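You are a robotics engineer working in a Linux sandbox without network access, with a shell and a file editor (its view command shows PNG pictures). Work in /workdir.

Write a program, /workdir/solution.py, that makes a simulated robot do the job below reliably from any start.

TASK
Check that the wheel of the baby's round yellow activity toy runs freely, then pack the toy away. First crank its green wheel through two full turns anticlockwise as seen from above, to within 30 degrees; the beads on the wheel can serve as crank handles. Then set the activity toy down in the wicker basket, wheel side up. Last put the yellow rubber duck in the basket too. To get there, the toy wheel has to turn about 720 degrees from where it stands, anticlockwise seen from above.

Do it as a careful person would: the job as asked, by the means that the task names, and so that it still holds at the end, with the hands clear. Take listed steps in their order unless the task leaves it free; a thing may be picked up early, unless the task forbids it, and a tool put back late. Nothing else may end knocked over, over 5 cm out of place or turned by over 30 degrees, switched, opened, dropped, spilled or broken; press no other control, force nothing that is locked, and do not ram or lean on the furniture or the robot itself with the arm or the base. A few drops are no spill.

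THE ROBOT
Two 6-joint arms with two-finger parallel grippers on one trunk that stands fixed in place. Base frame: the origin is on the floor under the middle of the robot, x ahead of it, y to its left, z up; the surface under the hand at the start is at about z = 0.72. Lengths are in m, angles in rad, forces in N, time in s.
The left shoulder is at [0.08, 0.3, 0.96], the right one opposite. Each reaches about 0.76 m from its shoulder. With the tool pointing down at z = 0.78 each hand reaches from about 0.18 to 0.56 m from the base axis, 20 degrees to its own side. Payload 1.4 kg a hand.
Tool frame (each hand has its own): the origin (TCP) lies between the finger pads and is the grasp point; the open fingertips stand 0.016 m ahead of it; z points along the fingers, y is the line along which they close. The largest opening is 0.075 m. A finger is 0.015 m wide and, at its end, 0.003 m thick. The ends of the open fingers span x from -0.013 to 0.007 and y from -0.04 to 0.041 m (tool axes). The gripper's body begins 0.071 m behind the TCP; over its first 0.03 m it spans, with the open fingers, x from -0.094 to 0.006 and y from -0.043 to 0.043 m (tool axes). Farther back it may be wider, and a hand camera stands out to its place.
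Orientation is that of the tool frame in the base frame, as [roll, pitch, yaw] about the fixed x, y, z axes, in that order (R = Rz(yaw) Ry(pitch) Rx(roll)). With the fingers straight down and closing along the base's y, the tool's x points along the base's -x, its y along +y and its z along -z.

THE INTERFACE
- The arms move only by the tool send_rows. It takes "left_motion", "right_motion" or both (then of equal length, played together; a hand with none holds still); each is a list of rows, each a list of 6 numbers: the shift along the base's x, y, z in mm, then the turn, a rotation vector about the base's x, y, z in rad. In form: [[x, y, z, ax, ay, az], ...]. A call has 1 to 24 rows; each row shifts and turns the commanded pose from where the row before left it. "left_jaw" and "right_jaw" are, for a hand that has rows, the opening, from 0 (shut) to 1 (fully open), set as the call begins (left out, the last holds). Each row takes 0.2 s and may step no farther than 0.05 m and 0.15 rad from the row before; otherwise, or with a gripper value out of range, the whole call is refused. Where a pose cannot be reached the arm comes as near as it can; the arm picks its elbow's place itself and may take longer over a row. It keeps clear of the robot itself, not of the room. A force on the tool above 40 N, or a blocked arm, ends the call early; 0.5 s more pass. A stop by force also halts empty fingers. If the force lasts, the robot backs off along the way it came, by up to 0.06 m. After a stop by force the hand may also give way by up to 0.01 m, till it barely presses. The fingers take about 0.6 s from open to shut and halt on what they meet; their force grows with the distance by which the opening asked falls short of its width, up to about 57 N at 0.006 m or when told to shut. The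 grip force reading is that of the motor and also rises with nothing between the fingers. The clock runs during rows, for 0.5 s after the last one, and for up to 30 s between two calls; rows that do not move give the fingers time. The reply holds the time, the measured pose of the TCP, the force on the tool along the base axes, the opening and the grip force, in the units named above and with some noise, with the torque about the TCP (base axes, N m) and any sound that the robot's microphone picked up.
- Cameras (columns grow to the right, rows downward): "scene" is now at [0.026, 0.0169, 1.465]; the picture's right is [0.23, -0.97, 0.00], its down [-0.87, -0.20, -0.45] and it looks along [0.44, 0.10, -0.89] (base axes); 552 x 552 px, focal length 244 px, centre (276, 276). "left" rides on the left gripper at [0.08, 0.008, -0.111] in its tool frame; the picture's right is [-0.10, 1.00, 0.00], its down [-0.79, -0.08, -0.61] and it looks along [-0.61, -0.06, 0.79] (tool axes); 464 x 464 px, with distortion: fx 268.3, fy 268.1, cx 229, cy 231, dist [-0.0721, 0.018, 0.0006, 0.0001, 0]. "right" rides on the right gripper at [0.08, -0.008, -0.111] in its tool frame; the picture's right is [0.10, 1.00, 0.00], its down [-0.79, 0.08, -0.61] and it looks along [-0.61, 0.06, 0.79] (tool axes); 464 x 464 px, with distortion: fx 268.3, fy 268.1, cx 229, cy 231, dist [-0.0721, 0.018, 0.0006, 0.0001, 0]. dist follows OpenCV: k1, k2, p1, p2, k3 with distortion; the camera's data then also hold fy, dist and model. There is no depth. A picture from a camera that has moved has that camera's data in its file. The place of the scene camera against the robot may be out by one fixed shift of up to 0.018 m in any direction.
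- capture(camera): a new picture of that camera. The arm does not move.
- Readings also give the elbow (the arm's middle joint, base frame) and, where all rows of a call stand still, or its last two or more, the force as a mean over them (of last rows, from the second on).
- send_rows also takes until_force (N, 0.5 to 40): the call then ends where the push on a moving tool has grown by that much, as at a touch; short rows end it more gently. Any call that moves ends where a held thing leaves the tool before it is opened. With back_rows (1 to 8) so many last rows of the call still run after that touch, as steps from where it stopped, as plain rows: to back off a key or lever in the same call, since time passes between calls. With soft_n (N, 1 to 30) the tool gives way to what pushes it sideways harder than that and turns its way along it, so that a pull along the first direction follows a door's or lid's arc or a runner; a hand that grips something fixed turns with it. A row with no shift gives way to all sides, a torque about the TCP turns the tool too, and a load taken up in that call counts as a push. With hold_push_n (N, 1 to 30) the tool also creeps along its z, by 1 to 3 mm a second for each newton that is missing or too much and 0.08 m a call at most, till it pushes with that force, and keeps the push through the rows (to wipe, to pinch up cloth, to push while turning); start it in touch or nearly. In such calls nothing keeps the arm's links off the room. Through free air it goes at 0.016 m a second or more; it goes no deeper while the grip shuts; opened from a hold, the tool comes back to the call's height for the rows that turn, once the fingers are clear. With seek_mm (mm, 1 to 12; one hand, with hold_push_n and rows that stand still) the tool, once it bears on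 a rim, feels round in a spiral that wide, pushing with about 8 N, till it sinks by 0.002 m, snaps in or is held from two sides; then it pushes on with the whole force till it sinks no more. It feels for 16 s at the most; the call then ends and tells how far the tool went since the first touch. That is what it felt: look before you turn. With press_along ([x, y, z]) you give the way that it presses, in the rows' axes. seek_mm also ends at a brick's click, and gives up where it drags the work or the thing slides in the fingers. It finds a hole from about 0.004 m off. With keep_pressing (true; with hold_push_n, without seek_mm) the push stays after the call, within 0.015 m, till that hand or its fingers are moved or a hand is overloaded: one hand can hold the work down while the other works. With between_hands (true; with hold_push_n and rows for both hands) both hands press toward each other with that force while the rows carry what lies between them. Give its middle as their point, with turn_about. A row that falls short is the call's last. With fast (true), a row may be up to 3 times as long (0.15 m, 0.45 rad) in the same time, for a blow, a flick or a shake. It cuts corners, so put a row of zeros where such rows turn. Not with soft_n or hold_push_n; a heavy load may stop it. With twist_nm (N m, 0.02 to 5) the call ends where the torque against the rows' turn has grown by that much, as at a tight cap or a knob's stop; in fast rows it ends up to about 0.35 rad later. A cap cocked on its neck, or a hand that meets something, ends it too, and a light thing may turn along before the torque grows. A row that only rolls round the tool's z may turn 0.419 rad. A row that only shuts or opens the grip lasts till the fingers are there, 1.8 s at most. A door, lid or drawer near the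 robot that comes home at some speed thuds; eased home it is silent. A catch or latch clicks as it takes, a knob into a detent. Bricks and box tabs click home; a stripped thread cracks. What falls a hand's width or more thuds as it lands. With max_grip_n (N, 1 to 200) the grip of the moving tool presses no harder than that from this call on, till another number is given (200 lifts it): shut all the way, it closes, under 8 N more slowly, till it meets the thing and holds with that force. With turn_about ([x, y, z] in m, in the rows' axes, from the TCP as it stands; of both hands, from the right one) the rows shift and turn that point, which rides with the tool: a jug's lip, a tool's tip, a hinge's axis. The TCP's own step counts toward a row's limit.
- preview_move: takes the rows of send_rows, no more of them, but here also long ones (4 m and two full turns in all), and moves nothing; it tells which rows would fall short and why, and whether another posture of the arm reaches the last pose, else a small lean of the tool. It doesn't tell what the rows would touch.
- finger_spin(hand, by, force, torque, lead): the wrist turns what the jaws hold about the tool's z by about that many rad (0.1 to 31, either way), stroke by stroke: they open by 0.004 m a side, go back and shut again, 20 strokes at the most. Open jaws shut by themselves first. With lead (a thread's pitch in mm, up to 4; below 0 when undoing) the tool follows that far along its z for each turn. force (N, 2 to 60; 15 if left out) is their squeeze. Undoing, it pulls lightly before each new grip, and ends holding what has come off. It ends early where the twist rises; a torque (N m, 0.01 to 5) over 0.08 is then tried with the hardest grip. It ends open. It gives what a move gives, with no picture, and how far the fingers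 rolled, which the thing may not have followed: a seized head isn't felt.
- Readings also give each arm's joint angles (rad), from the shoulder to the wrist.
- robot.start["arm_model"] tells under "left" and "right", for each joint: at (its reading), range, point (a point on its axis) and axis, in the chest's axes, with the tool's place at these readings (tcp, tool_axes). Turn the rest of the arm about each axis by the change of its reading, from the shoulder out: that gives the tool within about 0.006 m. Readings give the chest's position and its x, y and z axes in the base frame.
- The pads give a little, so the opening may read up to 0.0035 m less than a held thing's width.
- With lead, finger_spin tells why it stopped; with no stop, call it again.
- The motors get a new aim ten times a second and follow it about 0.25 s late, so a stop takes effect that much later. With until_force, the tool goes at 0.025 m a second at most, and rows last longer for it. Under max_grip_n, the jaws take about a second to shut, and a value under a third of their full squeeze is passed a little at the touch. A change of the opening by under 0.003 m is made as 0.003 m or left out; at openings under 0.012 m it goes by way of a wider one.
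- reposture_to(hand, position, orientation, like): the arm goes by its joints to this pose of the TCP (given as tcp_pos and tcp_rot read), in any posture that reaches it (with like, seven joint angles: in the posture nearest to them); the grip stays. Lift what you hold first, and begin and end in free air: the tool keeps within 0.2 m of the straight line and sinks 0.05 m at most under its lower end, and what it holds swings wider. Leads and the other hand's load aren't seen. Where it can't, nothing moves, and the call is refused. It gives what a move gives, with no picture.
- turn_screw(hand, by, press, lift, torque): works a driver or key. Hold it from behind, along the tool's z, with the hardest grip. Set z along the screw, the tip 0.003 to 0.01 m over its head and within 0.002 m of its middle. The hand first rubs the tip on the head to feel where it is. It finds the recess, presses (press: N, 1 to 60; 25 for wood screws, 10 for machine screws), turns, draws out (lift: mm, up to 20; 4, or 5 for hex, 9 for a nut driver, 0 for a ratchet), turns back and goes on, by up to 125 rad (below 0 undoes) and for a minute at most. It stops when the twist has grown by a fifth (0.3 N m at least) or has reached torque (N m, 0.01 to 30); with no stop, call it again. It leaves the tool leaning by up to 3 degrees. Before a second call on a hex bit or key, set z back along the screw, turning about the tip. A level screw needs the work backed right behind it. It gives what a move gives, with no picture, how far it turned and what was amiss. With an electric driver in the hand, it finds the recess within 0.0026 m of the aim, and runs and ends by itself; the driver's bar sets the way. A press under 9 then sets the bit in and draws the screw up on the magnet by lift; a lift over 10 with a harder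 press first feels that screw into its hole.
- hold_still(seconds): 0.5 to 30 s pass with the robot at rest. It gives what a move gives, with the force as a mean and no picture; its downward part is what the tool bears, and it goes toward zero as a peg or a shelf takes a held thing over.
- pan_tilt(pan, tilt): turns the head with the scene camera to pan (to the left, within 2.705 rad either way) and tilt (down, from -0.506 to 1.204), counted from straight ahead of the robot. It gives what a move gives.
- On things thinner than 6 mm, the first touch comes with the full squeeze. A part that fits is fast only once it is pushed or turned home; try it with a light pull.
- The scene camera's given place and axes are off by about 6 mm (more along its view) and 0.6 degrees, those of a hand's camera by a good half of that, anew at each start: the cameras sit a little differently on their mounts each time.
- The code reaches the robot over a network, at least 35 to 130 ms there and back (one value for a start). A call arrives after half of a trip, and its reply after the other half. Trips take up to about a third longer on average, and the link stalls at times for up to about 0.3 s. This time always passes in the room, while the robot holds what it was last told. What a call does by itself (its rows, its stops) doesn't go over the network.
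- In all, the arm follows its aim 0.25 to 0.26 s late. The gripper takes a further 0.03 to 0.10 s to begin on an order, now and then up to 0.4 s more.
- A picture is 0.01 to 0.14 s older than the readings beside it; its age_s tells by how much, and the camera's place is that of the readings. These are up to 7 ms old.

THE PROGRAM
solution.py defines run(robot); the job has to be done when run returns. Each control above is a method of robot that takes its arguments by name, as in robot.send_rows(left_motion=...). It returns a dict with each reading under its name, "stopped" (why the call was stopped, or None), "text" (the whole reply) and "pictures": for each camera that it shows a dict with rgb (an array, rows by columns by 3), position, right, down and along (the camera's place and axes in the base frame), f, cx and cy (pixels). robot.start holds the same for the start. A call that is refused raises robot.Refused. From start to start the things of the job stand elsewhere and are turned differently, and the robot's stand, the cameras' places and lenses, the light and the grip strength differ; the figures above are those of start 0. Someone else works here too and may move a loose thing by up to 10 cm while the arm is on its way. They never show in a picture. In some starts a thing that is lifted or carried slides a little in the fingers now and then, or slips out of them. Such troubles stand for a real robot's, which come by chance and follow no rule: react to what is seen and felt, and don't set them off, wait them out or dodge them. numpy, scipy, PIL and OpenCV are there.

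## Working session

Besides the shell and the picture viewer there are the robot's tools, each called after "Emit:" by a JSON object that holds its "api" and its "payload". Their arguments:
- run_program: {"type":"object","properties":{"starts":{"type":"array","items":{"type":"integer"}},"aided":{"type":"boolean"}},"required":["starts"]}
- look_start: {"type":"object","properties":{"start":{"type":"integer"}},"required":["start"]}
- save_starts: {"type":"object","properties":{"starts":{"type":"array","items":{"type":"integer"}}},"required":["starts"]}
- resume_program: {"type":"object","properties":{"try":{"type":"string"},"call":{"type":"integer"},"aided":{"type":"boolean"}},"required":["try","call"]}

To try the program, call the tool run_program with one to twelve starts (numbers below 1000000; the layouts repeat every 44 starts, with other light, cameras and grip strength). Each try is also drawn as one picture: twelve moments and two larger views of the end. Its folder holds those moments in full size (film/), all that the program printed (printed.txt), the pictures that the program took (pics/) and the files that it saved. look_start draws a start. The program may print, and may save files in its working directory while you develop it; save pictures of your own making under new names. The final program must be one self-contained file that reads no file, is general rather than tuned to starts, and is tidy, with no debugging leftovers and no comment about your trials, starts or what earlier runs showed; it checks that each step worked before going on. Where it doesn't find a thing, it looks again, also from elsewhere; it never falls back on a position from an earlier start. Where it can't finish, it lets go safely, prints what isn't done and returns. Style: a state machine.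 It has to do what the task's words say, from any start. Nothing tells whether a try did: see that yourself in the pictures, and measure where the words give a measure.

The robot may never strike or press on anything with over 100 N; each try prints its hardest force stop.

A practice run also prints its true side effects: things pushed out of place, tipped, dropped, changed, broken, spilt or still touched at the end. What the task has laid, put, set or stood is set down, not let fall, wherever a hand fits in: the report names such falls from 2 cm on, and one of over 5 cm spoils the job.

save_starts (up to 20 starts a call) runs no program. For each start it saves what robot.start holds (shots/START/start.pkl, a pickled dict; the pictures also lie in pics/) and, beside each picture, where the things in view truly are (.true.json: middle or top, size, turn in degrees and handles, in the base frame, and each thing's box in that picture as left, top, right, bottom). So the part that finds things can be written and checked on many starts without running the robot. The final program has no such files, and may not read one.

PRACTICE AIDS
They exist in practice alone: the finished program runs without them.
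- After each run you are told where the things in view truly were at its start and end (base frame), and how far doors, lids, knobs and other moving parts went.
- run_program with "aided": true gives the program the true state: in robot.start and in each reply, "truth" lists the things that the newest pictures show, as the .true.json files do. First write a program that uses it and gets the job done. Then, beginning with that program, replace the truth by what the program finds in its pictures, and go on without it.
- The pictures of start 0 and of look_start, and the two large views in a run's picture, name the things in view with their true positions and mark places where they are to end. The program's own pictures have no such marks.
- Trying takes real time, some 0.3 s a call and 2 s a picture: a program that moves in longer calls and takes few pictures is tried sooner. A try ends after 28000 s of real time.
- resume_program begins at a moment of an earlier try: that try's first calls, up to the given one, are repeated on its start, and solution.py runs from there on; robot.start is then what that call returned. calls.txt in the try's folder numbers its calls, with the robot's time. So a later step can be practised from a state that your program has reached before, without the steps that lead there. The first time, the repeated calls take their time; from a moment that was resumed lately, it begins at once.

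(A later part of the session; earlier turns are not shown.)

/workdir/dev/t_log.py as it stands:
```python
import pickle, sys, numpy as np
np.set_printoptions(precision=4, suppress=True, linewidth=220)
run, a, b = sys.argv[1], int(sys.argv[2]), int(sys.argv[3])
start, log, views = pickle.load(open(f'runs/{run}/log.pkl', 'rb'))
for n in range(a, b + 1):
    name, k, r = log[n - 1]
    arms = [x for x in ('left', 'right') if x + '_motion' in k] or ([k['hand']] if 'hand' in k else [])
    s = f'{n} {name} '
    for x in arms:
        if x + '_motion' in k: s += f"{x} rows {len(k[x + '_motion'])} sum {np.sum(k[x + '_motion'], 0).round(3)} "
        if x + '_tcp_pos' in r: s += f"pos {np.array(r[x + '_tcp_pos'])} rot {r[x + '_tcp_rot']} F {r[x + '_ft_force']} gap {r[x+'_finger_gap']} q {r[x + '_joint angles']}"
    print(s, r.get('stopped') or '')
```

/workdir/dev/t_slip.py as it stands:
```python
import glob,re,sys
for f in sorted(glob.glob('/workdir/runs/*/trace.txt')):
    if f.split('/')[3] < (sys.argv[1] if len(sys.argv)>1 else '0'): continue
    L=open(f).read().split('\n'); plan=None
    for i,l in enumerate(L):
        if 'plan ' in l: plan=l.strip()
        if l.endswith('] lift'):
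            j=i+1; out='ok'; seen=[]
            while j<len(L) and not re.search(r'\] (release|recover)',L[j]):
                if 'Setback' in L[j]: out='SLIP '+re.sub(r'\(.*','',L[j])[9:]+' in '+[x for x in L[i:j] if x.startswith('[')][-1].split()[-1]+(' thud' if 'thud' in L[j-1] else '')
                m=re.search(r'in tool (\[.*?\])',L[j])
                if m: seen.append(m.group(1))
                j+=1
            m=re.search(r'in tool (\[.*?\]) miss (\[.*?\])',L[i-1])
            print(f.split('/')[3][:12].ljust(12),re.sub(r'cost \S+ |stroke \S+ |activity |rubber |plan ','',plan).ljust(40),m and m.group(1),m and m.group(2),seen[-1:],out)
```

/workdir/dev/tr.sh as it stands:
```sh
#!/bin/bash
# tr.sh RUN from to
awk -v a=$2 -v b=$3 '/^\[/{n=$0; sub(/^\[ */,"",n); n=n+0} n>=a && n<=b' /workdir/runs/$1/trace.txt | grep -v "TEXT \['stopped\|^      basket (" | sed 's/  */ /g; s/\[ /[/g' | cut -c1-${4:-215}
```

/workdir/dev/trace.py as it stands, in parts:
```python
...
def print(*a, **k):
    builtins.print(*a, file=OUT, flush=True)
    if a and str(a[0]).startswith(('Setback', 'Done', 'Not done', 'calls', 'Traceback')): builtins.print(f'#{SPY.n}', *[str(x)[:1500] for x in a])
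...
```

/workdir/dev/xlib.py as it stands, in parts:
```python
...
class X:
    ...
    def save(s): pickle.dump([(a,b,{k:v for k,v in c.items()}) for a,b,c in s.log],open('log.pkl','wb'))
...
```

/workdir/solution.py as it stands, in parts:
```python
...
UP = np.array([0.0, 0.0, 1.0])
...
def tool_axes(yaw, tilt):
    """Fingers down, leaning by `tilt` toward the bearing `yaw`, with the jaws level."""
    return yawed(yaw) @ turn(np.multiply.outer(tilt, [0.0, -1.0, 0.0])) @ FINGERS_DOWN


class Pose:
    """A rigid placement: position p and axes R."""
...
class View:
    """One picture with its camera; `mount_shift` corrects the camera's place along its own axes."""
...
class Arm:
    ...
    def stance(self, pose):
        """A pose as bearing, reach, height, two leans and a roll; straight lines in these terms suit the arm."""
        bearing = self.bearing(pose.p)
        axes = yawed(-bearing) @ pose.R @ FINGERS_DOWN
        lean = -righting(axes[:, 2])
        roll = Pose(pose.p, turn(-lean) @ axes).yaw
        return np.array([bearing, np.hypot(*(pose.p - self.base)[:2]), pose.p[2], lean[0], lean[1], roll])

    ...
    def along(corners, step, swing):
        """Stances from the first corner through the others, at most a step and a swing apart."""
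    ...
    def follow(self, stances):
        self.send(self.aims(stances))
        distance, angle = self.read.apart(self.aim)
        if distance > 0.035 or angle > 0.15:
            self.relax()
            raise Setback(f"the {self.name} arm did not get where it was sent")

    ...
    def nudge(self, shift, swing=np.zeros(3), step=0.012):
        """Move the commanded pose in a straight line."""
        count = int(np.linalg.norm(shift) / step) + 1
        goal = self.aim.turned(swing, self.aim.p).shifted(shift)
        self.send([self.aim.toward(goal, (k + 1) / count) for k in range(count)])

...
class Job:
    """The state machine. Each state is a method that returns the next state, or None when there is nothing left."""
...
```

```bash
cd /workdir; dev/tr.sh 014_start27 165 420 | cut -c1-210 | grep -v "miss \[" | head -150
```

```text
[167 171.6] survey
 basket by head (array([0.38 , 0.121, 0.72 ]), 168.1, 0.79)
[170 175.7] decide
 plan right activity toy cost 6.5 yaw 101 tilt 0 stroke 0 stop False
[170 175.7] approach
[176 186.2] grip
[184 192.0] lift
 #186 toy q 0.84 at [0.394 -0.193 0.768] yaw 83 lean 2.1 in tool [-2.2 0.1 11.9] turned 718.2 skew [-0.7 -1.4] gap 0.056 
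[186 193.8] carry_to_basket
 #190 toy q 0.74 at [0.332 0.134 0.897] yaw 132 lean 5.2 in tool [-2.1 0.1 11.7] turned 718.6 skew [-0.7 -1.4] gap 0.056 
 basket by head None
Setback: the basket is not in view
[191 200.3] recover
[206 217.9] survey
 basket by head (array([0.38 , 0.12 , 0.721]), 168.2, 0.78)
[210 226.2] decide
 plan right activity toy cost 6.1 yaw 80 tilt 0 stroke 0 stop False
[210 226.2] approach
[216 236.3] grip
[229 246.0] lift
 #231 toy q 0.70 at [0.381 -0.184 0.769] yaw 91 lean 2.1 in tool [-2.9 -0. 12.3] turned 720.6 skew [-0.7 -1.4] gap 0.0557 
[231 247.8] carry_to_basket
 #235 toy q 0.67 at [0.33 0.133 0.899] yaw 159 lean 5.0 in tool [-2.8 0.1 12.2] turned 721.5 skew [-0.7 -1.4] gap 0.0557 
 basket by head None
Setback: the basket is not in view
[236 255.3] recover
[250 271.5] survey
 basket by head (array([0.38 , 0.12 , 0.721]), 168.2, 0.77)
[254 279.9] decide
 plan right activity toy cost 5.1 yaw 110 tilt 0 stroke 0 stop False
[254 279.9] approach
[260 291.0] grip
[283 307.5] lift
 #285 toy q 0.74 at [0.382 -0.182 0.773] yaw 120 lean 1.1 in tool [-2.1 0.1 13.4] turned 721.5 skew [-0.8 -1.5] gap 0.0557 
[285 309.2] carry_to_basket
 #289 toy q 0.66 at [0.333 0.132 0.895] yaw 158 lean 5.2 in tool [-1.9 0.1 13.3] turned 723.3 skew [-0.8 -1.5] gap 0.0557 
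 basket by head None
Setback: the basket is not in view
[290 315.8] recover
 STOP stopped in row 2 (right hand): the held thing left the tool; the commanded pose is now the measured one
Setback: the activity toy slipped out of the right hand
[294 324.3] recover
[297 327.8] survey
 basket by head (array([0.379, 0.12 , 0.721]), 168.2, 0.78)
[301 336.1] decide
 plan right activity toy cost 5.2 yaw 110 tilt 0 stroke 0 stop False
[301 336.1] approach
[307 347.6] grip
[316 354.3] lift
 STOP stopped in row 6 (right hand): the held thing left the tool; the commanded pose is now the measured one
Setback: the activity toy slipped out of the right hand
[317 356.8] recover
[320 360.3] survey
 basket by head (array([0.38 , 0.12 , 0.721]), 168.2, 0.78)
[324 368.6] decide
 plan right activity toy cost 5.1 yaw 110 tilt 0 stroke 0 stop False
[324 368.6] approach
[330 380.1] grip
[346 391.4] lift
 #348 toy q 0.73 at [0.379 -0.184 0.776] yaw 121 lean 1.1 in tool [-2.9 0.1 12.4] turned 720.7 skew [-0.7 -1.4] gap 0.0557 
[348 393.1] carry_to_basket
 #352 toy q 0.65 at [0.331 0.131 0.896] yaw 159 lean 5.7 in tool [-2.7 0.1 12.5] turned 722.5 skew [-0.7 -1.4] gap 0.0557 
 basket by head None
Setback: the basket is not in view
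[353 399.6] recover
 STOP stopped in row 5 (right hand): the held thing left the tool; the commanded pose is now the measured one
 TEXT ['heard: click, thud', 'stopped in row 5 (right hand): the held thing left the tool; the commanded pose is now the measured one']
Setback: the activity toy slipped out of the right hand
[356 407.1] recover
[359 410.5] survey
 basket by head (array([0.38 , 0.12 , 0.721]), 168.2, 0.78)
[363 418.9] decide
 plan right activity toy cost 5.2 yaw 108 tilt 0 stroke 0 stop False
[363 418.9] approach
[369 430.6] grip
[386 442.6] lift
 #388 toy q 0.73 at [0.36 -0.182 0.773] yaw 118 lean 1.2 in tool [-2.1 0.1 12.3] turned 723.3 skew [-0.8 -1.5] gap 0.0557 
[388 444.3] carry_to_basket
 STOP stopped in row 7 (right hand): the held thing left the tool; the commanded pose is now the measured one
 TEXT ['heard: click, thud', 'stopped in row 7 (right hand): the held thing left the tool; the commanded pose is now the measured one']
Setback: the activity toy slipped out of the right hand
[390 446.9] recover
[392 448.8] survey
 basket by head (array([0.38 , 0.121, 0.721]), 168.2, 0.77)
[396 457.2] decide
 plan right activity toy cost 5.2 yaw 108 tilt 0 stroke 0 stop False
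[396 457.2] approach
[402 468.3] grip
[416 478.7] lift
 STOP stopped in row 5 (right hand): the held thing left the tool; the commanded pose is now the measured one
Setback: the activity toy slipped out of the right hand
[417 480.3] recover
[420 483.8] survey
 basket by head (array([0.38 , 0.121, 0.721]), 168.2, 0.78)
```

```bash
cd /workdir; python3 dev/t_slip.py 014 | cut -c1-220; ls runs/014_start27/pics | head -100 | tr '\n' ' '
```

```text
014_start20  left toy yaw -78 tilt 0 stop False       [-0.8 -0.  12.3] [-0.8 -0.9 -0.1] ['[-0.8 -0.  13.6]'] ok
014_start20  right duck yaw 68 tilt 0 stop True       [-4.4  0.3  2.9] [ 0.1 -0.5 -0.1] [] ok
014_start20  left duck yaw 103 tilt 0 stop False      [-5.1 -0.2  1.1] [-0.8 -0.7 -1.9] [] ok
014_start21  right toy yaw 0 tilt 24 stop True        [ 0.1  0.4 14.5] [-1.2 -0.9 -0.1] ['[ 2.2  0.  15.4]'] ok
014_start21  left toy yaw 40 tilt 24 stop False       [ 1.7  0.4 13.6] [ 0.5 -0.4 -0.3] ['[ 1.3 -0.1 13.5]'] ok
014_start21  right duck yaw -23 tilt 40 stop True     [-1.9 -1.2  2.9] [2.  0.5 1.2] [] ok
014_start21  right duck yaw -52 tilt 8 stop False     [-2.9 -1.1  2.8] [ 1.4  0.7 -0.1] [] ok
014_start22  left toy yaw 27 tilt 0 stop False        [-1.7  0.8 11.8] [-0.1 -0.9 -0.6] ['[-1.7 -0.2 11.7]'] ok
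014_start22  right duck yaw 12 tilt 24 stop False     [-3.9  0.3  2.5] [ 0.4 -0.2 -0.4] [] ok
014_start23  right toy yaw -50 tilt 0 stop True       [-2.6  0.1 12.7] [-0.6  0.2  0.3] ['[-2.7  0.  12.7]'] ok
014_start23  left toy yaw 111 tilt 0 stop False       [-2.4  0.6 11.7] [ 0.3 -0.7 -0.7] ['[-2.6 -0.  11.5]'] ok
014_start23  right duck yaw 26 tilt 32 stop True      None None [] SLIP the rubber duck slipped out of the right hand in lift
014_start23  right duck yaw 26 tilt 24 stop True      None None [] ok
014_start23  left duck yaw 25 tilt 16 stop False      None None [] ok
014_start24  left toy yaw 34 tilt 16 stop False       [ 1.   0.7 14.4] [ 0.4 -0.8  0.7] ['[ 0.5 -0.1 14.6]'] ok
014_start24  right duck yaw 15 tilt 40 stop True      [-4.6  0.2  3.1] [-0.4 -0.3 -0.3] [] ok
014_start24  left duck yaw -107 tilt 0 stop False     [-3.7  0.9  6.8] [-0.7  0.6  3.8] [] ok
014_start25  left toy yaw -2 tilt 0 stop False        [-2.6  0.2 12. ] [-0.4  0.5 -0.4] ['[-3.2 -0.  11.5]'] ok
014_start25  right duck yaw -8 tilt 32 stop True      [-3.4  0.8  2.9] [ 0.6 -0.8  0.3] [] ok
014_start25  left duck yaw 54 tilt 16 stop False      [-2.7  1.3  3. ] [ 1.5 -1.1  0.4] [] ok
014_start26  left toy yaw 7 tilt 24 stop False        [-0.2 -0.2 14.1] [-0.7  1.3 -0.7] ['[ 1.5  0.  13.4]'] ok
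014_start26  right duck yaw 30 tilt 32 stop True      [-3.7 -0.   2.8] [0.3 0.2 0. ] [] ok
014_start26  left duck yaw -98 tilt 0 stop False      [-4.3  0.5  2.6] [ 0.   0.6 -0.4] [] ok
014_start27  right toy yaw 101 tilt 0 stop False      [-2.3  0.4 13.1] [ 0.5 -0.   0.7] ['[-2.1  0.1 11.7]'] SLIP the basket is not in view in carry_to_basket
014_start27  right toy yaw 80 tilt 0 stop False       [-2.9  0.7 12.3] [ 0.7 -0.8 -0.1] ['[-2.8  0.1 12.2]'] SLIP the basket is not in view in carry_to_basket
014_start27  right toy yaw 110 tilt 0 stop False      [-1.3 -0.4 12.7] [-0.7  0.3  0.3] ['[-1.9  0.1 13.3]'] SLIP the basket is not in view in carry_to_basket
014_start27  right toy yaw 110 tilt 0 stop False      [-1.6  0.1 12.9] [-0.2  0.4  0.5] [] SLIP the activity toy slipped out of the right hand in lift
014_start27  right toy yaw 110 tilt 0 stop False      [-3.  -0.2 12.5] [ 0.5 -0.9  0.1] ['[-2.7  0.1 12.5]'] SLIP the basket is not in view in carry_to_basket
014_start27  right toy yaw 108 tilt 0 stop False      [-2.8  0.1 12.4] [ 0.6 -0.5 -0. ] ['[-2.1  0.1 12.3]'] SLIP the activity toy slipped out of the right hand in carry_to_basket thud
014_start27  right toy yaw 108 tilt 0 stop False      [-3.   1.1 12.3] [ 1.4 -0.1 -0.1] [] SLIP the activity toy slipped out of the right hand in lift
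014_start27  right toy yaw 108 tilt 0 stop False      [-3.2 -0.4 12.1] [ 0.5 -1.1 -0.3] ['[-2.9  0.1 12.5]'] SLIP the basket is not in view in carry_to_basket
014_start27  right toy yaw 108 tilt 0 stop False      [-2.5 -0.1 12.6] [ 0.2 -0.4  0.2] ['[-2.3  0.1 12.6]'] SLIP the basket is not in view in carry_to_basket
014_start27  right toy yaw 108 tilt 0 stop False      [-1.8 -0.3 12.7] [-0.4  0.   0.3] ['[-1.9  0.1 12.2]'] SLIP the basket is not in view in carry_to_basket
014_start27  right toy yaw 97 tilt 0 stop False       [-2.9 -0.1 12.3] [ 0.4 -0.8 -0.1] ['[-2.7  0.1 12.1]'] SLIP the basket is not in view in carry_to_basket
014_start27  right toy yaw 108 tilt 0 stop False      [-1.1  0.9 12.6] [0.1 1.2 0.2] ['[-1.   0.1 12.5]'] SLIP the basket is not in view in carry_to_basket
014_start28  left toy yaw 6 tilt 24 stop False        [ 1.7  0.6 13.9] [-0.1 -0.7 -0.1] ['[ 1.1 -0.2 13.5]'] ok
014_start28  right duck yaw 79 tilt 0 stop True       [-3.7 -0.5  2.3] [-0.5  0.3 -0.7] [] ok
014_start28  left duck yaw 105 tilt 0 stop False      [-5.6  0.8  3.7] [-0.1 -1.7  0.7] [] ok
014_start29  left toy yaw 31 tilt 16 stop False       [ 0.7 -0.8 13.8] [0.6 0.7 0. ] ['[ 1.7 -0.2 12.9]'] ok
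014_start29  right duck yaw -26 tilt 0 stop True      [-2.6  0.7  4. ] [ 1.1 -1.1  1. ] [] ok
014_start29  left duck yaw 34 tilt 8 stop False       [-3.8 -0.3  2.6] [ 0.3  0.3 -0.4] [] ok
014_start30  left toy yaw 27 tilt 16 stop False       [ 0.6 -1.2 14.4] [0.4 1.1 0.5] ['[ 0.9 -0.  13.8]'] ok
014_start30  right duck yaw 97 tilt 0 stop True       [-3.8 -0.7  1.4] [-0.7  0.2 -1.6] [] ok
014_start30  left duck yaw -67 tilt 0 stop False      [-3.3 -0.6  2.6] [ 0.4 -0.9 -0.4] [] ok
014_start31  left toy yaw 26 tilt 16 stop False       [ 0.7 -0.6 14.3] [0.5 0.5 0.6] ['[ 0.4 -0.2 14.4]'] ok
014_start31  right duck yaw 45 tilt 0 stop True       [-3.8  1.5  1.9] [ 1.1 -1.  -1.1] [] SLIP the rubber duck slipped out of the right hand in carry_to_table
014_start31  right duck yaw 17 tilt 8 stop True       [-1.8  1.2  4.4] [ 2.3 -0.5  1.6] [] ok
014_start31  left duck yaw 95 tilt 0 stop False       [-4.4 -0.1  2.8] [-0.4 -0.3 -0.2] [] ok
000_left.json 000_left.png 000_right.json 000_right.png 000_scene.json 000_scene.png 006_scene.json 006_scene.png 009_scene.json 009_scene.png 010_left.json 010_left.png 014_scene.json 014_scene.png 020_right.json 020_right.png 025_right.json 025_right.png 031_right.json 031_right.png 035_right.json 035_right.png 038_right.json 038_right.png 047_right.json 047_right.png 054_right.json 054_right.png 057_right.json 057_right.png 060_right.json 060_right.png 069_right.json 069_right.png 074_right.json 074_right.png 083_right.json 083_right.png 090_right.json 090_right.png 093_right.json 093_right.png 100_right.json 100_right.png 109_right.json 109_right.png 118_right.json 118_right.png 125_right.json 125_right.png 128_right.json 128_right.png 137_right.json 137_right.png 146_right.json 146_right.png 155_right.json 155_right.png 159_right.json 159_right.png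 167_right.json 167_right.png 173_right.json 173_right.png 176_right.json 176_right.png 181_right.json 181_right.png 185_right.json 185_right.png 191_right.json 191_right.png 195_scene.json 195_scene.png 202_right.json 202_right.png 205_right.json 205_right.png 207_right.json 207_right.png 209_right.json 209_right.png 212_right.json 212_right.png 217_right.json 217_right.png 218_scene.json 218_scene.png 239_scene.json 239_scene.png 245_right.json 245_right.png 249_right.json 249_right.png 255_right.json 255_right.png 258_right.json 258_right.png 261_right.json 261_right.png 
```

```bash
cd /workdir; python3 - <<'E'
from PIL import Image
a = Image.open('runs/014_start27/pics/218_scene.png'); b = Image.open('runs/014_start27/pics/217_right.png')
im = Image.new('RGB', (552 + 464, 552)); im.paste(a, (0, 0)); im.paste(b, (552, 0)); im.save('view/a.png')
E
python3 dev/t_log.py 014_start27 283 296 | cut -c1-240; python3 dev/t_log.py 014_start27 314 318 | cut -c1-240; python3 dev/t_log.py 014_start27 346 357 | cut -c1-240; python3 dev/t_log.py 014_start27 386 391 | cut -c1-240; python3 - <<'E'
import pickle
for run in ['014_start27','014_start20','014_start21','014_start22','014_start23','014_start24','014_start25','014_start26','014_start28','014_start29','014_start30','014_start31']:
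    start, log, views = pickle.load(open(f'/workdir/runs/{run}/log.pkl', 'rb'))
    print(run, [(n, x[0], r[x+'_finger_force'], r[x+'_finger_gap']) for n,(name,k,r) in enumerate(log,1) for x in ('left','right') if name=='send_rows' and k.get(x+'_jaw')==0][:9])
E
```

```text
283 send_rows right rows 1 sum [0. 0. 0. 0. 0. 0.] pos [ 0.3883 -0.1819  0.7699] rot [3.121, 0.019, -0.868] F [1.1, 0.4, -0.8] gap 0.0557 q [0.463, 0.555, 0.0, 2.016, 0.597, 1.559, -1.812] 
284 send_rows right rows 6 sum [ 0.  0. 45.  0.  0.  0.] pos [ 0.3839 -0.1837  0.8071] rot [3.101, 0.023, -0.867] F [4.0, 0.3, -5.6] gap 0.0557 q [0.463, 0.463, 0.0, 1.977, 0.747, 1.559, -1.812] 
285 capture  
286 preview_move right rows 13 sum [-56.923 313.078 115.866   0.062  -0.062   0.702]  
287 send_rows right rows 24 sum [-38.849 280.514 115.871   0.052  -0.055   0.632] pos [0.352  0.0969 0.9288] rot [-3.089, -0.002, -0.242] F [2.9, 5.2, 0.5] gap 0.0557 q [1.018, 0.834, 0.0, 0.853, 1.405, 1.555, -1.881] 
288 send_rows right rows 2 sum [-18.074  32.564  -0.005   0.01   -0.007   0.07 ] pos [0.3333 0.1294 0.9288] rot [-3.077, -0.005, -0.17] F [0.6, 0.7, -1.4] gap 0.0557 q [1.08, 0.929, 0.0, 0.681, 1.47, 1.555, -1.89] 
289 capture  
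290 capture  
291 preview_move right rows 15 sum [  55.137 -313.825 -128.028   -0.06     0.089   -0.697]  
292 send_rows right rows 24 sum [  55.137 -313.825  -35.102   -0.059    0.09    -0.697] pos [ 0.389  -0.1817  0.8975] rot [3.115, 0.026, -0.86] F [-0.6, -0.4, -0.1] gap 0.0557 q [0.457, 0.318, 0.0, 1.784, 1.073, 1.552, -1.824] 
293 send_rows right rows 5 sum [  0.      0.    -92.926   0.      0.      0.   ] pos [ 0.3886 -0.1814  0.8056] rot [3.115, 0.026, -0.862] F [0.8, -0.2, -0.2] gap 0.0557 q [0.459, 0.471, 0.0, 1.967, 0.735, 1.552, -1.82] 
294 send_rows right rows 2 sum [  0.   0. -17.   0.  -0.  -0.] pos [ 0.3916 -0.1793  0.7914] rot [3.131, 0.021, -0.864] F [-0.5, -0.1, 2.4] gap 0.0 q [0.463, 0.504, 0.0, 1.988, 0.665, 1.553, -1.817] stopped in row 2 (right hand): the held t
295 send_rows right rows 1 sum [0. 0. 0. 0. 0. 0.] pos [ 0.3917 -0.1791  0.7916] rot [3.133, 0.022, -0.864] F [-0.6, -0.5, 0.3] gap 0.0 q [0.461, 0.503, 0.0, 1.988, 0.665, 1.552, -1.817] 
296 send_rows right rows 1 sum [0. 0. 0. 0. 0. 0.] pos [ 0.3917 -0.1789  0.7915] rot [3.133, 0.022, -0.864] F [0.0, 0.6, -0.3] gap 0.0678 q [0.463, 0.503, 0.0, 1.988, 0.665, 1.552, -1.817] 
314 send_rows right rows 1 sum [-0.075 -0.231 -5.83   0.003  0.001  0.   ] pos [ 0.3937 -0.1796  0.7691] rot [3.119, 0.017, -0.875] F [0.7, 0.2, 3.2] gap 0.071 q [0.461, 0.574, 0.0, 1.986, 0.607, 1.559, -1.806] 
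315 capture  
316 send_rows right rows 1 sum [0. 0. 0. 0. 0. 0.] pos [ 0.3934 -0.18    0.7678] rot [3.122, 0.017, -0.874] F [0.7, 0.5, 2.0] gap 0.0557 q [0.461, 0.576, 0.0, 1.99, 0.599, 1.559, -1.806] 
317 send_rows right rows 6 sum [ 0.  0. 45.  0.  0.  0.] pos [ 0.3895 -0.1819  0.8049] rot [3.102, 0.026, -0.874] F [-0.3, 0.3, -0.1] gap 0.0 q [0.461, 0.487, 0.0, 1.948, 0.752, 1.555, -1.808] stopped in row 6 (right hand): the held thing l
318 send_rows right rows 1 sum [0. 0. 0. 0. 0. 0.] pos [ 0.3894 -0.1819  0.8049] rot [3.102, 0.026, -0.874] F [-0.6, 0.5, -1.2] gap 0.0 q [0.461, 0.487, 0.0, 1.948, 0.752, 1.555, -1.808] 
346 send_rows right rows 1 sum [0. 0. 0. 0. 0. 0.] pos [ 0.386  -0.1836  0.7689] rot [3.122, 0.019, -0.873] F [0.5, -0.7, -0.3] gap 0.0557 q [0.461, 0.55, 0.0, 2.03, 0.586, 1.557, -1.81] 
347 send_rows right rows 6 sum [ 0.  0. 45.  0.  0.  0.] pos [ 0.3819 -0.1858  0.8085] rot [3.103, 0.023, -0.872] F [0.7, 1.0, -3.5] gap 0.0557 q [0.459, 0.45, 0.0, 1.988, 0.745, 1.557, -1.81] 
348 capture  
349 preview_move right rows 13 sum [-52.682 313.433 115.393   0.06   -0.065   0.702]  
350 send_rows right rows 24 sum [-34.717 280.529 115.398   0.05   -0.059   0.632] pos [0.3499 0.0945 0.9295] rot [-3.086, -0.002, -0.248] F [-6.1, -11.6, -5.3] gap 0.0554 q [1.018, 0.812, 0.0, 0.89, 1.388, 1.555, -1.876] 
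351 send_rows right rows 2 sum [-17.966  32.904  -0.005   0.01   -0.007   0.07 ] pos [0.3315 0.1277 0.9292] rot [-3.077, -0.005, -0.176] F [-6.4, -12.4, -5.2] gap 0.0557 q [1.084, 0.911, 0.0, 0.712, 1.456, 1.557, -1.881] 
352 capture  
353 capture  
354 preview_move right rows 15 sum [  34.954 -314.453 -127.848   -0.052    0.107   -0.698]  
355 send_rows right rows 24 sum [  34.954 -314.453  -34.234   -0.052    0.107   -0.698] pos [ 0.3691 -0.1831  0.8993] rot [3.117, 0.049, -0.873] F [0.8, 0.4, 0.2] gap 0.0557 q [0.471, 0.253, 0.0, 1.857, 1.066, 1.529, -1.799] 
356 send_rows right rows 5 sum [  0.      0.    -93.614   0.      0.      0.   ] pos [ 0.372  -0.1797  0.8106] rot [3.128, 0.046, -0.869] F [-1.1, -1.3, 3.0] gap 0.0 q [0.476, 0.41, 0.0, 2.035, 0.721, 1.531, -1.798] stopped in row 5 (right 
357 send_rows right rows 1 sum [0. 0. 0. 0. 0. 0.] pos [ 0.372  -0.1795  0.8106] rot [3.129, 0.045, -0.869] F [-0.1, 0.3, 0.3] gap 0.0 q [0.476, 0.41, 0.0, 2.035, 0.719, 1.529, -1.798] 
386 send_rows right rows 1 sum [0. 0. 0. 0. 0. 0.] pos [ 0.3672 -0.1816  0.7688] rot [3.117, 0.017, -0.88] F [-2.3, -0.4, 0.3] gap 0.0557 q [0.492, 0.51, 0.0, 2.1, 0.56, 1.559, -1.77] 
387 send_rows right rows 6 sum [ 0.  0. 45.  0.  0.  0.] pos [ 0.3618 -0.1833  0.8056] rot [3.096, 0.028, -0.878] F [-0.7, -0.1, -4.4] gap 0.0557 q [0.494, 0.41, 0.0, 2.063, 0.717, 1.553, -1.772] 
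388 capture  
389 preview_move right rows 13 sum [-34.52  312.395 118.147   0.065  -0.07    0.697]  
390 send_rows right rows 24 sum [-18.627 278.869 118.156   0.056  -0.062   0.627] pos [ 0.3597 -0.1844  0.9214] rot [3.08, 0.033, -0.876] F [0.1, 0.4, 0.0] gap 0.0 q [0.492, 0.229, 0.0, 1.801, 1.178, 1.55, -1.773] stopped in row 7 (right ha
391 send_rows right rows 1 sum [0. 0. 0. 0. 0. 0.] pos [ 0.3597 -0.1844  0.9214] rot [3.08, 0.033, -0.876] F [0.7, -0.1, 0.2] gap 0.0 q [0.492, 0.227, 0.0, 1.801, 1.178, 1.552, -1.773] 
014_start27 [(34, 'r', 50.3, 0.056), (65, 'r', 49.9, 0.0557), (95, 'r', 50.3, 0.0557), (139, 'r', 49.7, 0.0557), (162, 'r', 50.0, 0.0557), (184, 'r', 50.5, 0.056), (229, 'r', 49.6, 0.0557), (283, 'r', 49.6, 0.0557), (316, 'r', 50.1, 0.0557)]
014_start20 [(30, 'r', 54.5, 0.0557), (66, 'r', 54.6, 0.0557), (92, 'r', 55.0, 0.0557), (114, 'r', 54.4, 0.0557), (156, 'l', 54.9, 0.0557), (209, 'r', 26.5, 0.042), (246, 'l', 27.1, 0.042)]
014_start21 [(44, 'r', 52.9, 0.0559), (115, 'r', 52.9, 0.0555), (140, 'r', 52.9, 0.0557), (176, 'r', 52.8, 0.0555), (211, 'r', 52.9, 0.0555), (246, 'r', 52.7, 0.056), (274, 'r', 53.4, 0.056), (304, 'l', 52.5, 0.0558), (356, 'l', 52.8, 0.056)]
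014_start22 [(41, 'l', 59.9, 0.0554), (63, 'l', 59.9, 0.0556), (86, 'l', 60.1, 0.0556), (126, 'l', 60.1, 0.0556), (167, 'l', 59.9, 0.056), (208, 'r', 29.9, 0.0421)]
014_start23 [(30, 'r', 53.6, 0.0557), (57, 'r', 53.7, 0.0557), (83, 'r', 54.7, 0.0557), (107, 'r', 54.7, 0.0557), (151, 'r', 54.1, 0.0557), (206, 'l', 54.0, 0.056), (274, 'r', 26.7, 0.0419), (312, 'r', 26.3, 0.0422), (348, 'l', 27.1, 0.0422)]
014_start24 [(34, 'r', 58.8, 0.0558), (56, 'r', 59.1, 0.0561), (76, 'r', 59.0, 0.0561), (106, 'r', 59.0, 0.0554), (142, 'l', 58.7, 0.0561), (188, 'r', 28.7, 0.0416), (224, 'l', 29.4, 0.0422)]
014_start25 [(32, 'l', 52.5, 0.056), (54, 'l', 52.4, 0.056), (75, 'l', 51.6, 0.0559), (104, 'l', 51.7, 0.0557), (132, 'l', 52.8, 0.0559), (169, 'l', 51.8, 0.056), (219, 'r', 25.3, 0.0423), (266, 'l', 31.1, 0.0421)]
014_start26 [(37, 'r', 58.1, 0.056), (57, 'r', 57.8, 0.0555), (78, 'r', 58.2, 0.0555), (100, 'r', 57.7, 0.0559), (122, 'r', 58.0, 0.0558), (144, 'l', 58.1, 0.056), (187, 'r', 28.4, 0.0421), (222, 'l', 26.3, 0.0419)]
014_start28 [(83, 'r', 57.9, 0.0559), (132, 'r', 57.8, 0.0559), (229, 'r', 57.8, 0.0559), (283, 'r', 58.0, 0.0557), (318, 'r', 58.7, 0.0555), (350, 'r', 58.3, 0.0557), (389, 'r', 58.1, 0.0555), (420, 'r', 57.7, 0.0555), (456, 'l', 57.7, 0.0559)]
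014_start29 [(34, 'r', 56.1, 0.0559), (59, 'r', 55.5, 0.0559), (85, 'r', 56.0, 0.0559), (133, 'r', 56.0, 0.0559), (162, 'l', 55.4, 0.0557), (210, 'r', 28.2, 0.0422), (250, 'l', 27.1, 0.0415)]
014_start30 [(46, 'r', 58.9, 0.056), (77, 'r', 59.4, 0.0556), (113, 'r', 59.6, 0.056), (147, 'r', 58.8, 0.0556), (187, 'r', 58.8, 0.0556), (232, 'r', 58.4, 0.0556), (281, 'r', 59.4, 0.056), (320, 'l', 59.2, 0.056), (366, 'r', 28.5, 0.042)]
014_start31 [(39, 'r', 58.1, 0.0557), (71, 'r', 57.9, 0.0558), (109, 'r', 57.4, 0.0558), (129, 'r', 58.0, 0.0558), (175, 'l', 58.3, 0.0557), (218, 'r', 28.3, 0.0421), (240, 'r', 28.3, 0.0419), (274, 'l', 28.2, 0.0419)]
```

View /workdir/view/a.png

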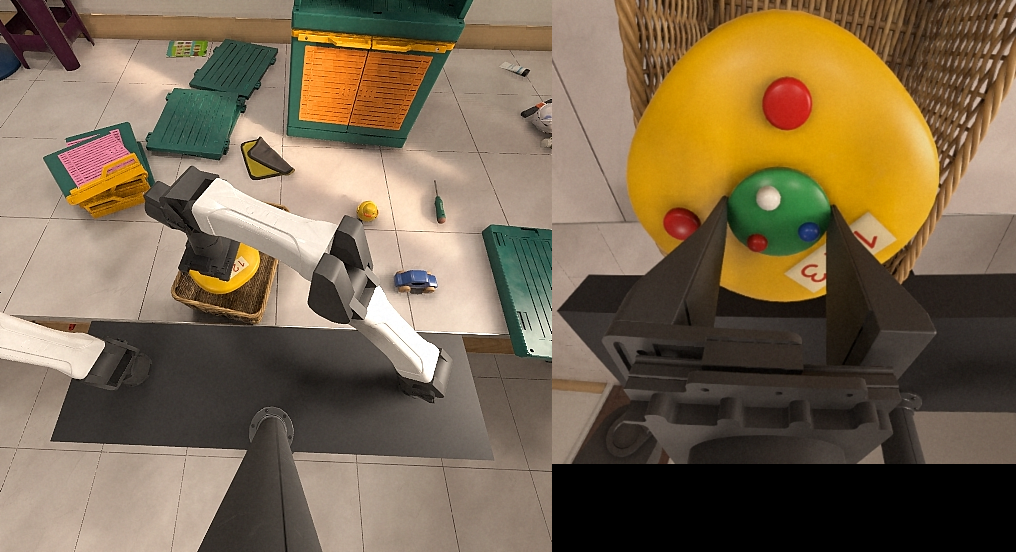

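```bash
cd /workdir; python3 dev/t_log.py 014_start27 538 548 | cut -c1-200; python3 dev/t_log.py 014_start27 652 664 | cut -c1-200; grep -n "TEXT\|STOP" runs/014_start27/trace.txt | cut -c1-150; python3 - <<'E'
import pickle
start, log, views = pickle.load(open('/workdir/runs/014_start27/log.pkl', 'rb'))
for n,(name,k,r) in enumerate(log,1):
    if name=='send_rows' and (k.get('right_jaw')==0 or r['stopped'] or k.get('right_jaw',0)>0.7): print(n, k.get('right_jaw'), r['time_s'], r['right_tcp_pos'][2], r['right_finger_gap'], r['right_finger_force'], bool(r['stopped']))
E
```

```text
538 send_rows right rows 6 sum [ 0.  0. 45.  0.  0.  0.] pos [ 0.3427 -0.1872  0.8034] rot [3.086, 0.025, -0.873] F [0.2, 0.2, -3.4] gap 0.0557 q [0.515, 0.367, 0.0, 2.142, 0.693, 1.559, -1.754] 
539 capture  
540 preview_move right rows 13 sum [-13.924 316.684 121.494   0.078  -0.08    0.696]  
541 send_rows right rows 24 sum [  0.435 281.922 121.503   0.067  -0.072   0.627] pos [0.3476 0.0943 0.927 ] rot [-3.091, 0.0, -0.248] F [-4.9, -8.0, -4.8] gap 0.0557 q [1.021, 0.806, 0.0, 0.908, 1.37
542 send_rows right rows 2 sum [-14.359  34.762  -0.01    0.011  -0.008   0.07 ] pos [0.333  0.1292 0.9281] rot [-3.077, -0.009, -0.178] F [-3.9, -9.1, -4.7] gap 0.0557 q [1.082, 0.923, 0.0, 0.695, 1.
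543 capture  
544 capture  
545 preview_move right rows 14 sum [  15.162 -313.753 -127.962   -0.062    0.087   -0.699]  
546 send_rows right rows 24 sum [  15.162 -313.753  -53.423   -0.062    0.086   -0.699] pos [ 0.3467 -0.1809  0.8786] rot [3.119, 0.022, -0.874] F [1.1, 1.6, 0.7] gap 0.0557 q [0.524, 0.208, 0.0, 2.00
547 send_rows right rows 4 sum [  0.      0.    -74.539   0.      0.      0.   ] pos [ 0.3506 -0.1799  0.8085] rot [3.129, 0.023, -0.876] F [-0.3, -0.1, 0.0] gap 0.0 q [0.518, 0.353, 0.0, 2.135, 0.67,
548 send_rows right rows 1 sum [0. 0. 0. 0. 0. 0.] pos [ 0.3506 -0.1799  0.8085] rot [3.129, 0.023, -0.876] F [-0.6, -0.1, 0.7] gap 0.0 q [0.518, 0.353, 0.0, 2.135, 0.67, 1.552, -1.747] 
652 send_rows right rows 1 sum [0. 0. 0. 0. 0. 0.] pos [ 0.35   -0.1824  0.7689] rot [3.119, 0.019, -0.876] F [-0.5, -0.4, 1.0] gap 0.0557 q [0.517, 0.464, 0.0, 2.176, 0.525, 1.557, -1.749] 
653 send_rows right rows 6 sum [ 0.  0. 45.  0.  0.  0.] pos [ 0.3448 -0.1849  0.8054] rot [3.096, 0.022, -0.875] F [-0.7, -0.5, -4.1] gap 0.0557 q [0.518, 0.363, 0.0, 2.138, 0.689, 1.557, -1.751] 
654 capture  
655 preview_move right rows 13 sum [-17.08  313.681 119.218   0.069  -0.073   0.7  ]  
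656 send_rows right rows 24 sum [ -2.62  279.283 119.228   0.058  -0.067   0.63 ] pos [0.3477 0.0957 0.9302] rot [-3.095, 0.004, -0.25] F [2.6, 4.2, 0.0] gap 0.0557 q [1.023, 0.824, 0.0, 0.864, 1.408,
657 send_rows right rows 2 sum [-14.46   34.398  -0.01    0.01   -0.007   0.07 ] pos [0.3323 0.1298 0.929 ] rot [-3.08, -0.002, -0.18] F [4.7, 8.8, 1.2] gap 0.0557 q [1.082, 0.941, 0.0, 0.656, 1.485, 
658 capture  
659 capture  
660 preview_move right rows 14 sum [  15.388 -313.28  -127.951   -0.065    0.081   -0.699]  
661 send_rows right rows 24 sum [  15.388 -313.28   -53.125   -0.065    0.081   -0.699] pos [ 0.3478 -0.1796  0.8821] rot [3.131, 0.019, -0.874] F [-1.8, -0.4, 2.8] gap 0.0141 q [0.527, 0.197, 0.0, 2.
662 preview_move right rows 18 sum [-189.965 -371.968  109.076   -0.022    0.046   -3.467]  
663 send_rows right rows 24 sum [ -64.86  -296.213   72.891   -0.022    0.027   -2.311] pos [ 0.2832 -0.4742  0.9555] rot [3.122, -0.012, 3.103] F [0.7, -0.1, -0.2] gap 0.0 q [-0.586, 0.204, 0.0, 1.69
664 send_rows right rows 12 sum [-125.105  -75.755   36.186    0.       0.019   -1.156] pos [ 0.1574 -0.5507  0.9869] rot [3.126, -0.035, 1.948] F [-0.2, 3.5, -2.6] gap 0.0 q [-1.206, 0.187, 0.0, 1.6,
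124:   STOP stopped in row 2 (right hand): the held thing left the tool; the commanded pose is now the measured one
125:   TEXT ['stopped in row 2 (right hand): the held thing left the tool; the commanded pose is now the measured one']
140:   STOP stopped in row 6 (right hand): the held thing left the tool; the commanded pose is now the measured one
141:   TEXT ['stopped in row 6 (right hand): the held thing left the tool; the commanded pose is now the measured one']
163:   STOP stopped in row 5 (right hand): the held thing left the tool; the commanded pose is now the measured one
164:   TEXT ['heard: click, thud', 'stopped in row 5 (right hand): the held thing left the tool; the commanded pose is now the measured one']
182:   STOP stopped in row 7 (right hand): the held thing left the tool; the commanded pose is now the measured one
183:   TEXT ['heard: click, thud', 'stopped in row 7 (right hand): the held thing left the tool; the commanded pose is now the measured one']
198:   STOP stopped in row 5 (right hand): the held thing left the tool; the commanded pose is now the measured one
199:   TEXT ['stopped in row 5 (right hand): the held thing left the tool; the commanded pose is now the measured one']
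259:   STOP stopped in row 4 (right hand): the held thing left the tool; the commanded pose is now the measured one
260:   TEXT ['heard: click', 'stopped in row 4 (right hand): the held thing left the tool; the commanded pose is now the measured one']
315:   STOP stopped in row 24 (right hand): the held thing left the tool; the commanded pose is now the measured one
316:   TEXT ['heard: thud', 'stopped in row 24 (right hand): the held thing left the tool; the commanded pose is now the measured one']
16 0.9466666666666667 23.5 0.8395 0.071 0.0 False
21 0.9466666666666667 26.0 0.8354 0.071 0.1 False
34 0.0 35.2 0.7692 0.056 50.3 False
38 0.9466666666666667 44.6 0.7696 0.0707 0.2 False
45 0.9466666666666667 54.4 0.8329 0.0707 0.0 False
65 0.0 67.8 0.7701 0.0557 49.9 False
69 0.9466666666666667 77.2 0.7702 0.0707 0.1 False
76 0.9466666666666667 87.0 0.8311 0.0707 0.1 False
95 0.0 100.2 0.7696 0.0557 50.3 False
99 0.9466666666666667 109.6 0.7696 0.0707 0.0 False
106 0.9466666666666667 119.4 0.8332 0.0707 0.0 False
139 0.0 142.2 0.7702 0.0557 49.7 False
143 0.9466666666666667 151.6 0.7706 0.0707 0.0 False
149 0.9466666666666667 158.6 0.8323 0.0707 0.0 False
162 0.0 167.2 0.7716 0.0557 50.0 False
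165 0.9466666666666667 170.0 0.7717 0.0707 0.1 False
175 0.9466666666666667 186.2 0.8398 0.0707 0.0 False
184 0.0 192.0 0.7682 0.056 50.5 False
205 0.9466666666666667 216.3 0.7679 0.071 0.0 False
215 0.9466666666666667 236.3 0.8368 0.071 0.0 False
229 0.0 246.0 0.769 0.0557 49.6 False
249 0.9466666666666667 270.0 0.7718 0.0704 0.1 False
259 0.9466666666666667 291.0 0.8394 0.0704 0.0 False
283 0.0 307.5 0.7699 0.0557 49.6 False
294 None 324.3 0.7914 0.0 34.4 True
296 0.9066666666666667 326.2 0.7915 0.0678 0.1 False
306 0.9466666666666667 347.6 0.8376 0.071 0.1 False
316 0.0 354.3 0.7678 0.0557 50.1 False
317 None 356.8 0.8049 0.0 36.9 True
319 0.9066666666666667 358.7 0.8049 0.0685 0.0 False
329 0.9466666666666667 380.1 0.8368 0.0714 0.1 False
346 0.0 391.4 0.7689 0.0557 49.9 False
356 None 407.1 0.8106 0.0 38.7 True
358 0.9066666666666667 409.0 0.8106 0.0685 0.1 False
368 0.9466666666666667 430.6 0.8369 0.0714 0.1 False
386 0.0 442.6 0.7688 0.0557 50.1 False
390 None 446.9 0.9214 0.0 37.8 True
392 0.9066666666666667 448.8 0.9214 0.0678 0.2 False
401 0.9466666666666667 468.3 0.8336 0.071 0.0 False
416 0.0 478.7 0.7687 0.0557 50.4 False
417 None 480.3 0.8011 0.0 38.5 True
419 0.9066666666666667 482.2 0.801 0.0682 0.0 False
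429 0.9466666666666667 503.3 0.8356 0.071 0.0 False
440 0.0 510.6 0.768 0.0557 49.7 False
461 0.9466666666666667 534.3 0.7695 0.0704 0.0 False
471 0.9466666666666667 555.5 0.8359 0.0707 0.1 False
494 0.0 571.4 0.7692 0.0557 50.7 False
515 0.9466666666666667 594.9 0.7685 0.0707 0.0 False
525 0.9466666666666667 616.0 0.8379 0.0707 0.0 False
537 0.0 624.1 0.7684 0.0557 50.0 False
547 None 639.9 0.8085 0.0 37.3 True
549 0.9066666666666667 641.8 0.8085 0.0678 0.0 False
558 0.9466666666666667 657.8 0.841 0.0707 0.1 False
568 0.0 664.4 0.7702 0.056 49.9 False
571 0.9466666666666667 667.2 0.7701 0.071 0.1 False
581 0.9466666666666667 683.5 0.8365 0.071 0.1 False
597 0.0 694.8 0.7688 0.0557 50.1 False
618 0.9466666666666667 718.9 0.7685 0.0707 0.1 False
628 0.9466666666666667 739.9 0.8371 0.0707 0.1 False
652 0.0 756.5 0.7689 0.0557 49.6 False
661 None 770.8 0.8821 0.0141 0.1 True
```

```bash
cd /workdir; dev/tr.sh 014_start23 225 280 | cut -c1-200; python3 dev/t_log.py 014_start23 238 254 | cut -c1-240
```

```text
[226 239.0] release
 #230 toy q 0.88 at [0.409 0.199 0.744] yaw 98 lean 0.0 in tool [-2.4 -4.7 69.9] miss [-2.6 -0.3 57.6] turned 715.6 skew [1.2 -1. ] gap 0.071 
[230 242.3] survey
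 basket by head (array([0.393, 0.249, 0.722]), 108.3, 0.97)
[233 246.5] decide
 plan right rubber duck cost 11.8 yaw -25 tilt 32 stroke 0 stop True
[233 246.5] approach
 #239 duck q 0.88 at [0.677 -0.251 0.766] yaw 178 lean 0.0 in tool [3.3 -5.6 54.1] miss [-18.2 12.2 47. ] gap 0.0675 
[239 257.5] decide
 plan right rubber duck cost 8.4 yaw -5 tilt 24 stroke 0 stop True
[239 257.5] approach
 #244 duck q 0.84 at [0.68 -0.253 0.766] yaw 178 lean 0.0 in tool [-3.9 -4.4 71.9] miss [-28.7 4.7 62.5] gap 0.0675 
[244 262.7] grip
 #247 duck q 0.90 at [0.683 -0.253 0.765] yaw 178 lean 0.0 in tool [-7.6 -0.8 30.2] miss [-14.1 0.9 23.6] gap 0.0675 
 #250 duck q 0.86 at [0.688 -0.252 0.765] yaw 178 lean 0.0 in tool [-21.5 2. -1.6] miss [-14.4 -2. -10.6] gap 0.0675 
 STOP stopped in row 2 (right hand): the force on the tool passed its limit at 40 N (the readings are from after the stop); the commanded pose is now the measured one
 TEXT ['stops so far: 1, the hardest at 40 N', 'stopped in row 2 (right hand): the force on the tool passed its limit at 40 N (the readings are from after the stop); the commanded pose is now the meas
Setback: the right arm stopped in row 2 (right hand): the force on the tool passed its limit at 40 N (the readings are from after the stop); the commanded pose is now the measured one
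[251 268.7] recover
 TEXT ['stops so far: 1, the hardest at 40 N']
[252 270.3] survey
 TEXT ['stops so far: 1, the hardest at 40 N']
 TEXT ['stops so far: 1, the hardest at 40 N']
 basket by head (array([0.393, 0.249, 0.722]), 108.3, 0.97)
[256 276.5] decide
 plan right rubber duck cost 12.2 yaw 25 tilt 32 stroke 0 stop True
[256 276.5] approach
 TEXT ['stops so far: 1, the hardest at 40 N']
 TEXT ['stops so far: 1, the hardest at 40 N']
 #261 duck q 0.90 at [0.676 -0.259 0.769] yaw 178 lean 0.0 in tool [35. 10.2 76.6] miss [-5.5 -14.9 82.1] gap 0.0675 
[261 285.6] decide
 plan right rubber duck cost 11.0 yaw 26 tilt 32 stroke 0 stop True
[261 285.6] approach
 TEXT ['stops so far: 1, the hardest at 40 N']
 TEXT ['stops so far: 1, the hardest at 40 N']
 #266 duck q 0.92 at [0.676 -0.255 0.767] yaw 178 lean 0.0 in tool [-10.8 2.3 65.2] miss [-31.5 -21.7 49.6] gap 0.0675 
[266 290.3] grip
 TEXT ['stops so far: 1, the hardest at 40 N']
 TEXT ['stops so far: 1, the hardest at 40 N']
 #269 duck q 0.94 at [0.678 -0.252 0.765] yaw 178 lean 0.0 in tool [-5.6 1.6 31. ] miss [-13.2 -9.5 22.9] gap 0.0675 
 TEXT ['stops so far: 1, the hardest at 40 N']
 #271 duck q 0.91 at [0.677 -0.251 0.766] yaw 179 lean 0.0 in tool [-5. 1.7 8.5] miss [-2.4 -3.4 4.1] gap 0.0675 
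 TEXT ['stops so far: 1, the hardest at 40 N']
 #273 duck q 0.91 at [0.678 -0.251 0.766] yaw 178 lean 0.0 in tool [-3.8 0.6 2.7] miss [0.6 -0.3 -0.1] gap 0.0675 
 TEXT ['stops so far: 1, the hardest at 40 N']
[274 296.6] lift
 STOP stopped in row 6 (right hand): the held thing left the tool; the commanded pose is now the measured one
 TEXT ['stops so far: 1, the hardest at 40 N', 'stopped in row 6 (right hand): the held thing left the tool; the commanded pose is now the measured one']
Setback: the rubber duck slipped out of the right hand
[275 299.1] recover
 TEXT ['stops so far: 1, the hardest at 40 N']
 TEXT ['stops so far: 1, the hardest at 40 N']
[277 301.1] survey
 TEXT ['stops so far: 1, the hardest at 40 N']
 TEXT ['stops so far: 1, the hardest at 40 N']
 basket by head (array([0.393, 0.249, 0.722]), 108.3, 0.98)
238 send_rows right rows 1 sum [0. 0. 0. 0. 0. 0.] pos [ 0.6398 -0.2359  0.8342] rot [3.079, 0.639, 2.763] F [-2.4, -0.5, -0.1] gap 0.0675 q [0.15, 0.953, 0.0, 1.089, 0.501, 1.819, 0.431] 
239 capture  
240 preview_move right rows 4 sum [ -9.439 -14.916  12.001  -0.006   0.146   0.345]  
241 send_rows right rows 4 sum [ -9.439 -14.916  12.001  -0.006   0.146   0.345] pos [ 0.6322 -0.2483  0.8511] rot [3.122, 0.517, 3.13] F [-9.7, 0.3, -2.0] gap 0.0675 q [0.093, 1.004, 0.0, 0.888, 0.735, 1.602, 0.091] 
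242 reposture_to pos [ 0.6321 -0.2477  0.8499] rot [3.122, 0.515, 3.129] F [7.1, 0.7, 0.7] gap 0.0675 q [0.094, 1.005, 0.0, 0.888, 0.733, 1.604, 0.093] 
243 send_rows right rows 1 sum [0. 0. 0. 0. 0. 0.] pos [ 0.632  -0.2477  0.8497] rot [3.122, 0.515, 3.129] F [3.9, 0.2, -0.5] gap 0.0675 q [0.094, 1.005, 0.0, 0.888, 0.733, 1.604, 0.093] 
244 capture  
245 send_rows right rows 4 sum [ 18.544  -4.656 -39.685   0.002   0.013   0.004] pos [ 0.6518 -0.2517  0.8167] rot [3.119, 0.52, 3.133] F [-15.3, 0.4, 0.4] gap 0.0675 q [0.082, 1.15, 0.0, 0.744, 0.728, 1.593, 0.079] 
246 send_rows right rows 1 sum [-1.237 -0.667 -6.686 -0.002  0.018 -0.002] pos [ 0.6496 -0.2517  0.8098] rot [3.122, 0.492, 3.133] F [-15.4, -0.5, -0.9] gap 0.0675 q [0.082, 1.189, 0.0, 0.688, 0.773, 1.593, 0.079] 
247 capture  
248 send_rows right rows 2 sum [ 11.673  -0.858 -18.121   0.001  -0.01    0.   ] pos [ 0.6644 -0.2524  0.795 ] rot [3.121, 0.517, 3.133] F [-14.6, -1.4, -0.1] gap 0.0675 q [0.08, 1.288, 0.0, 0.555, 0.782, 1.593, 0.077] 
249 send_rows right rows 1 sum [-3.044 -0.145 -3.283 -0.     0.015 -0.001] pos [ 0.6543 -0.2534  0.7756] rot [3.124, 0.469, 3.134] F [-9.7, -0.5, 0.2] gap 0.0675 q [0.079, 1.307, 0.0, 0.579, 0.785, 1.592, 0.077] 
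250 capture  
251 send_rows right rows 2 sum [14.417  1.979 10.63   0.002 -0.033  0.   ] pos [ 0.6345 -0.2527  0.7481] rot [3.135, 0.375, 3.141] F [1.8, -0.7, -5.2] gap 0.0675 q [0.084, 1.365, 0.0, 0.548, 0.853, 1.593, 0.077] stopped in row 2 (right hand
252 send_rows right rows 5 sum [-18.692   0.695  62.254   0.      0.      0.   ] pos [ 0.6265 -0.2532  0.8301] rot [3.131, 0.421, 3.14] F [12.6, 0.9, 0.9] gap 0.0675 q [0.084, 1.126, 0.0, 0.712, 0.885, 1.593, 0.077] 
253 preview_move right rows 12 sum [-457.595 -299.784  175.934    0.181    0.211   -1.2  ]  
254 send_rows right rows 24 sum [-432.833 -307.137  175.94     0.163    0.204   -1.133] pos [ 0.1977 -0.5614  1.0111] rot [3.126, 0.171, 2.014] F [2.7, -3.0, 2.7] gap 0.0675 q [-1.096, 0.105, 0.0, 1.576, 1.29, 1.56, 0.031] 
```

```bash
cd /workdir; cat src/*.py > /tmp/base.py; cat /tmp/base.py - > solution.py <<'E'

def run(robot):
    np.set_printoptions(precision=1, suppress=True, linewidth=250)
    job = Job(robot); arm = job.arms[1]
    def series(n):
        out = []
        for _ in range(n):
            r = robot.capture(camera='right')
            p = (View(r['pictures']['right']).given * arm.tool_in_camera).p
            out.append((p[2] - arm.aim.p[2]) * 1000)
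        return np.array(out), r.get('taken')
    def holds(n):
        out = []
        for _ in range(n):
            arm.reply = robot.hold_still(seconds=0.5); out.append(arm.trail * 1000)
        return np.array(out), arm.reply['time_s']
    for reach, tilt in ((0.585, 0.5), (0.585, 0.7), (0.55, 0.5)):
        goal = Pose([0.08 + reach, -0.3, 0.86], tool_axes(np.array(0.0), np.array(tilt)))
        arm.follow(arm.along([arm.stance(arm.tool), arm.stance(goal)], 0.03, 0.1))
        arm.nudge(-0.03 * UP)
        print(reach, tilt, arm.reply['right_joint angles'], arm.reply['time_s'], arm.trail)
        print(' caps', *series(10))
        print(' holds', *holds(8))
        for dz in (0.01, -0.01):
            arm.nudge(dz * UP + np.array([dz, 0, 0]))
            print(' step', dz, arm.reply['time_s'], round(arm.trail * 1000, 1), arm.reply['right_joint angles'][3])
            print(' caps', *series(10))
            print(' holds', *holds(6))
E

```

```text
(no output)
```

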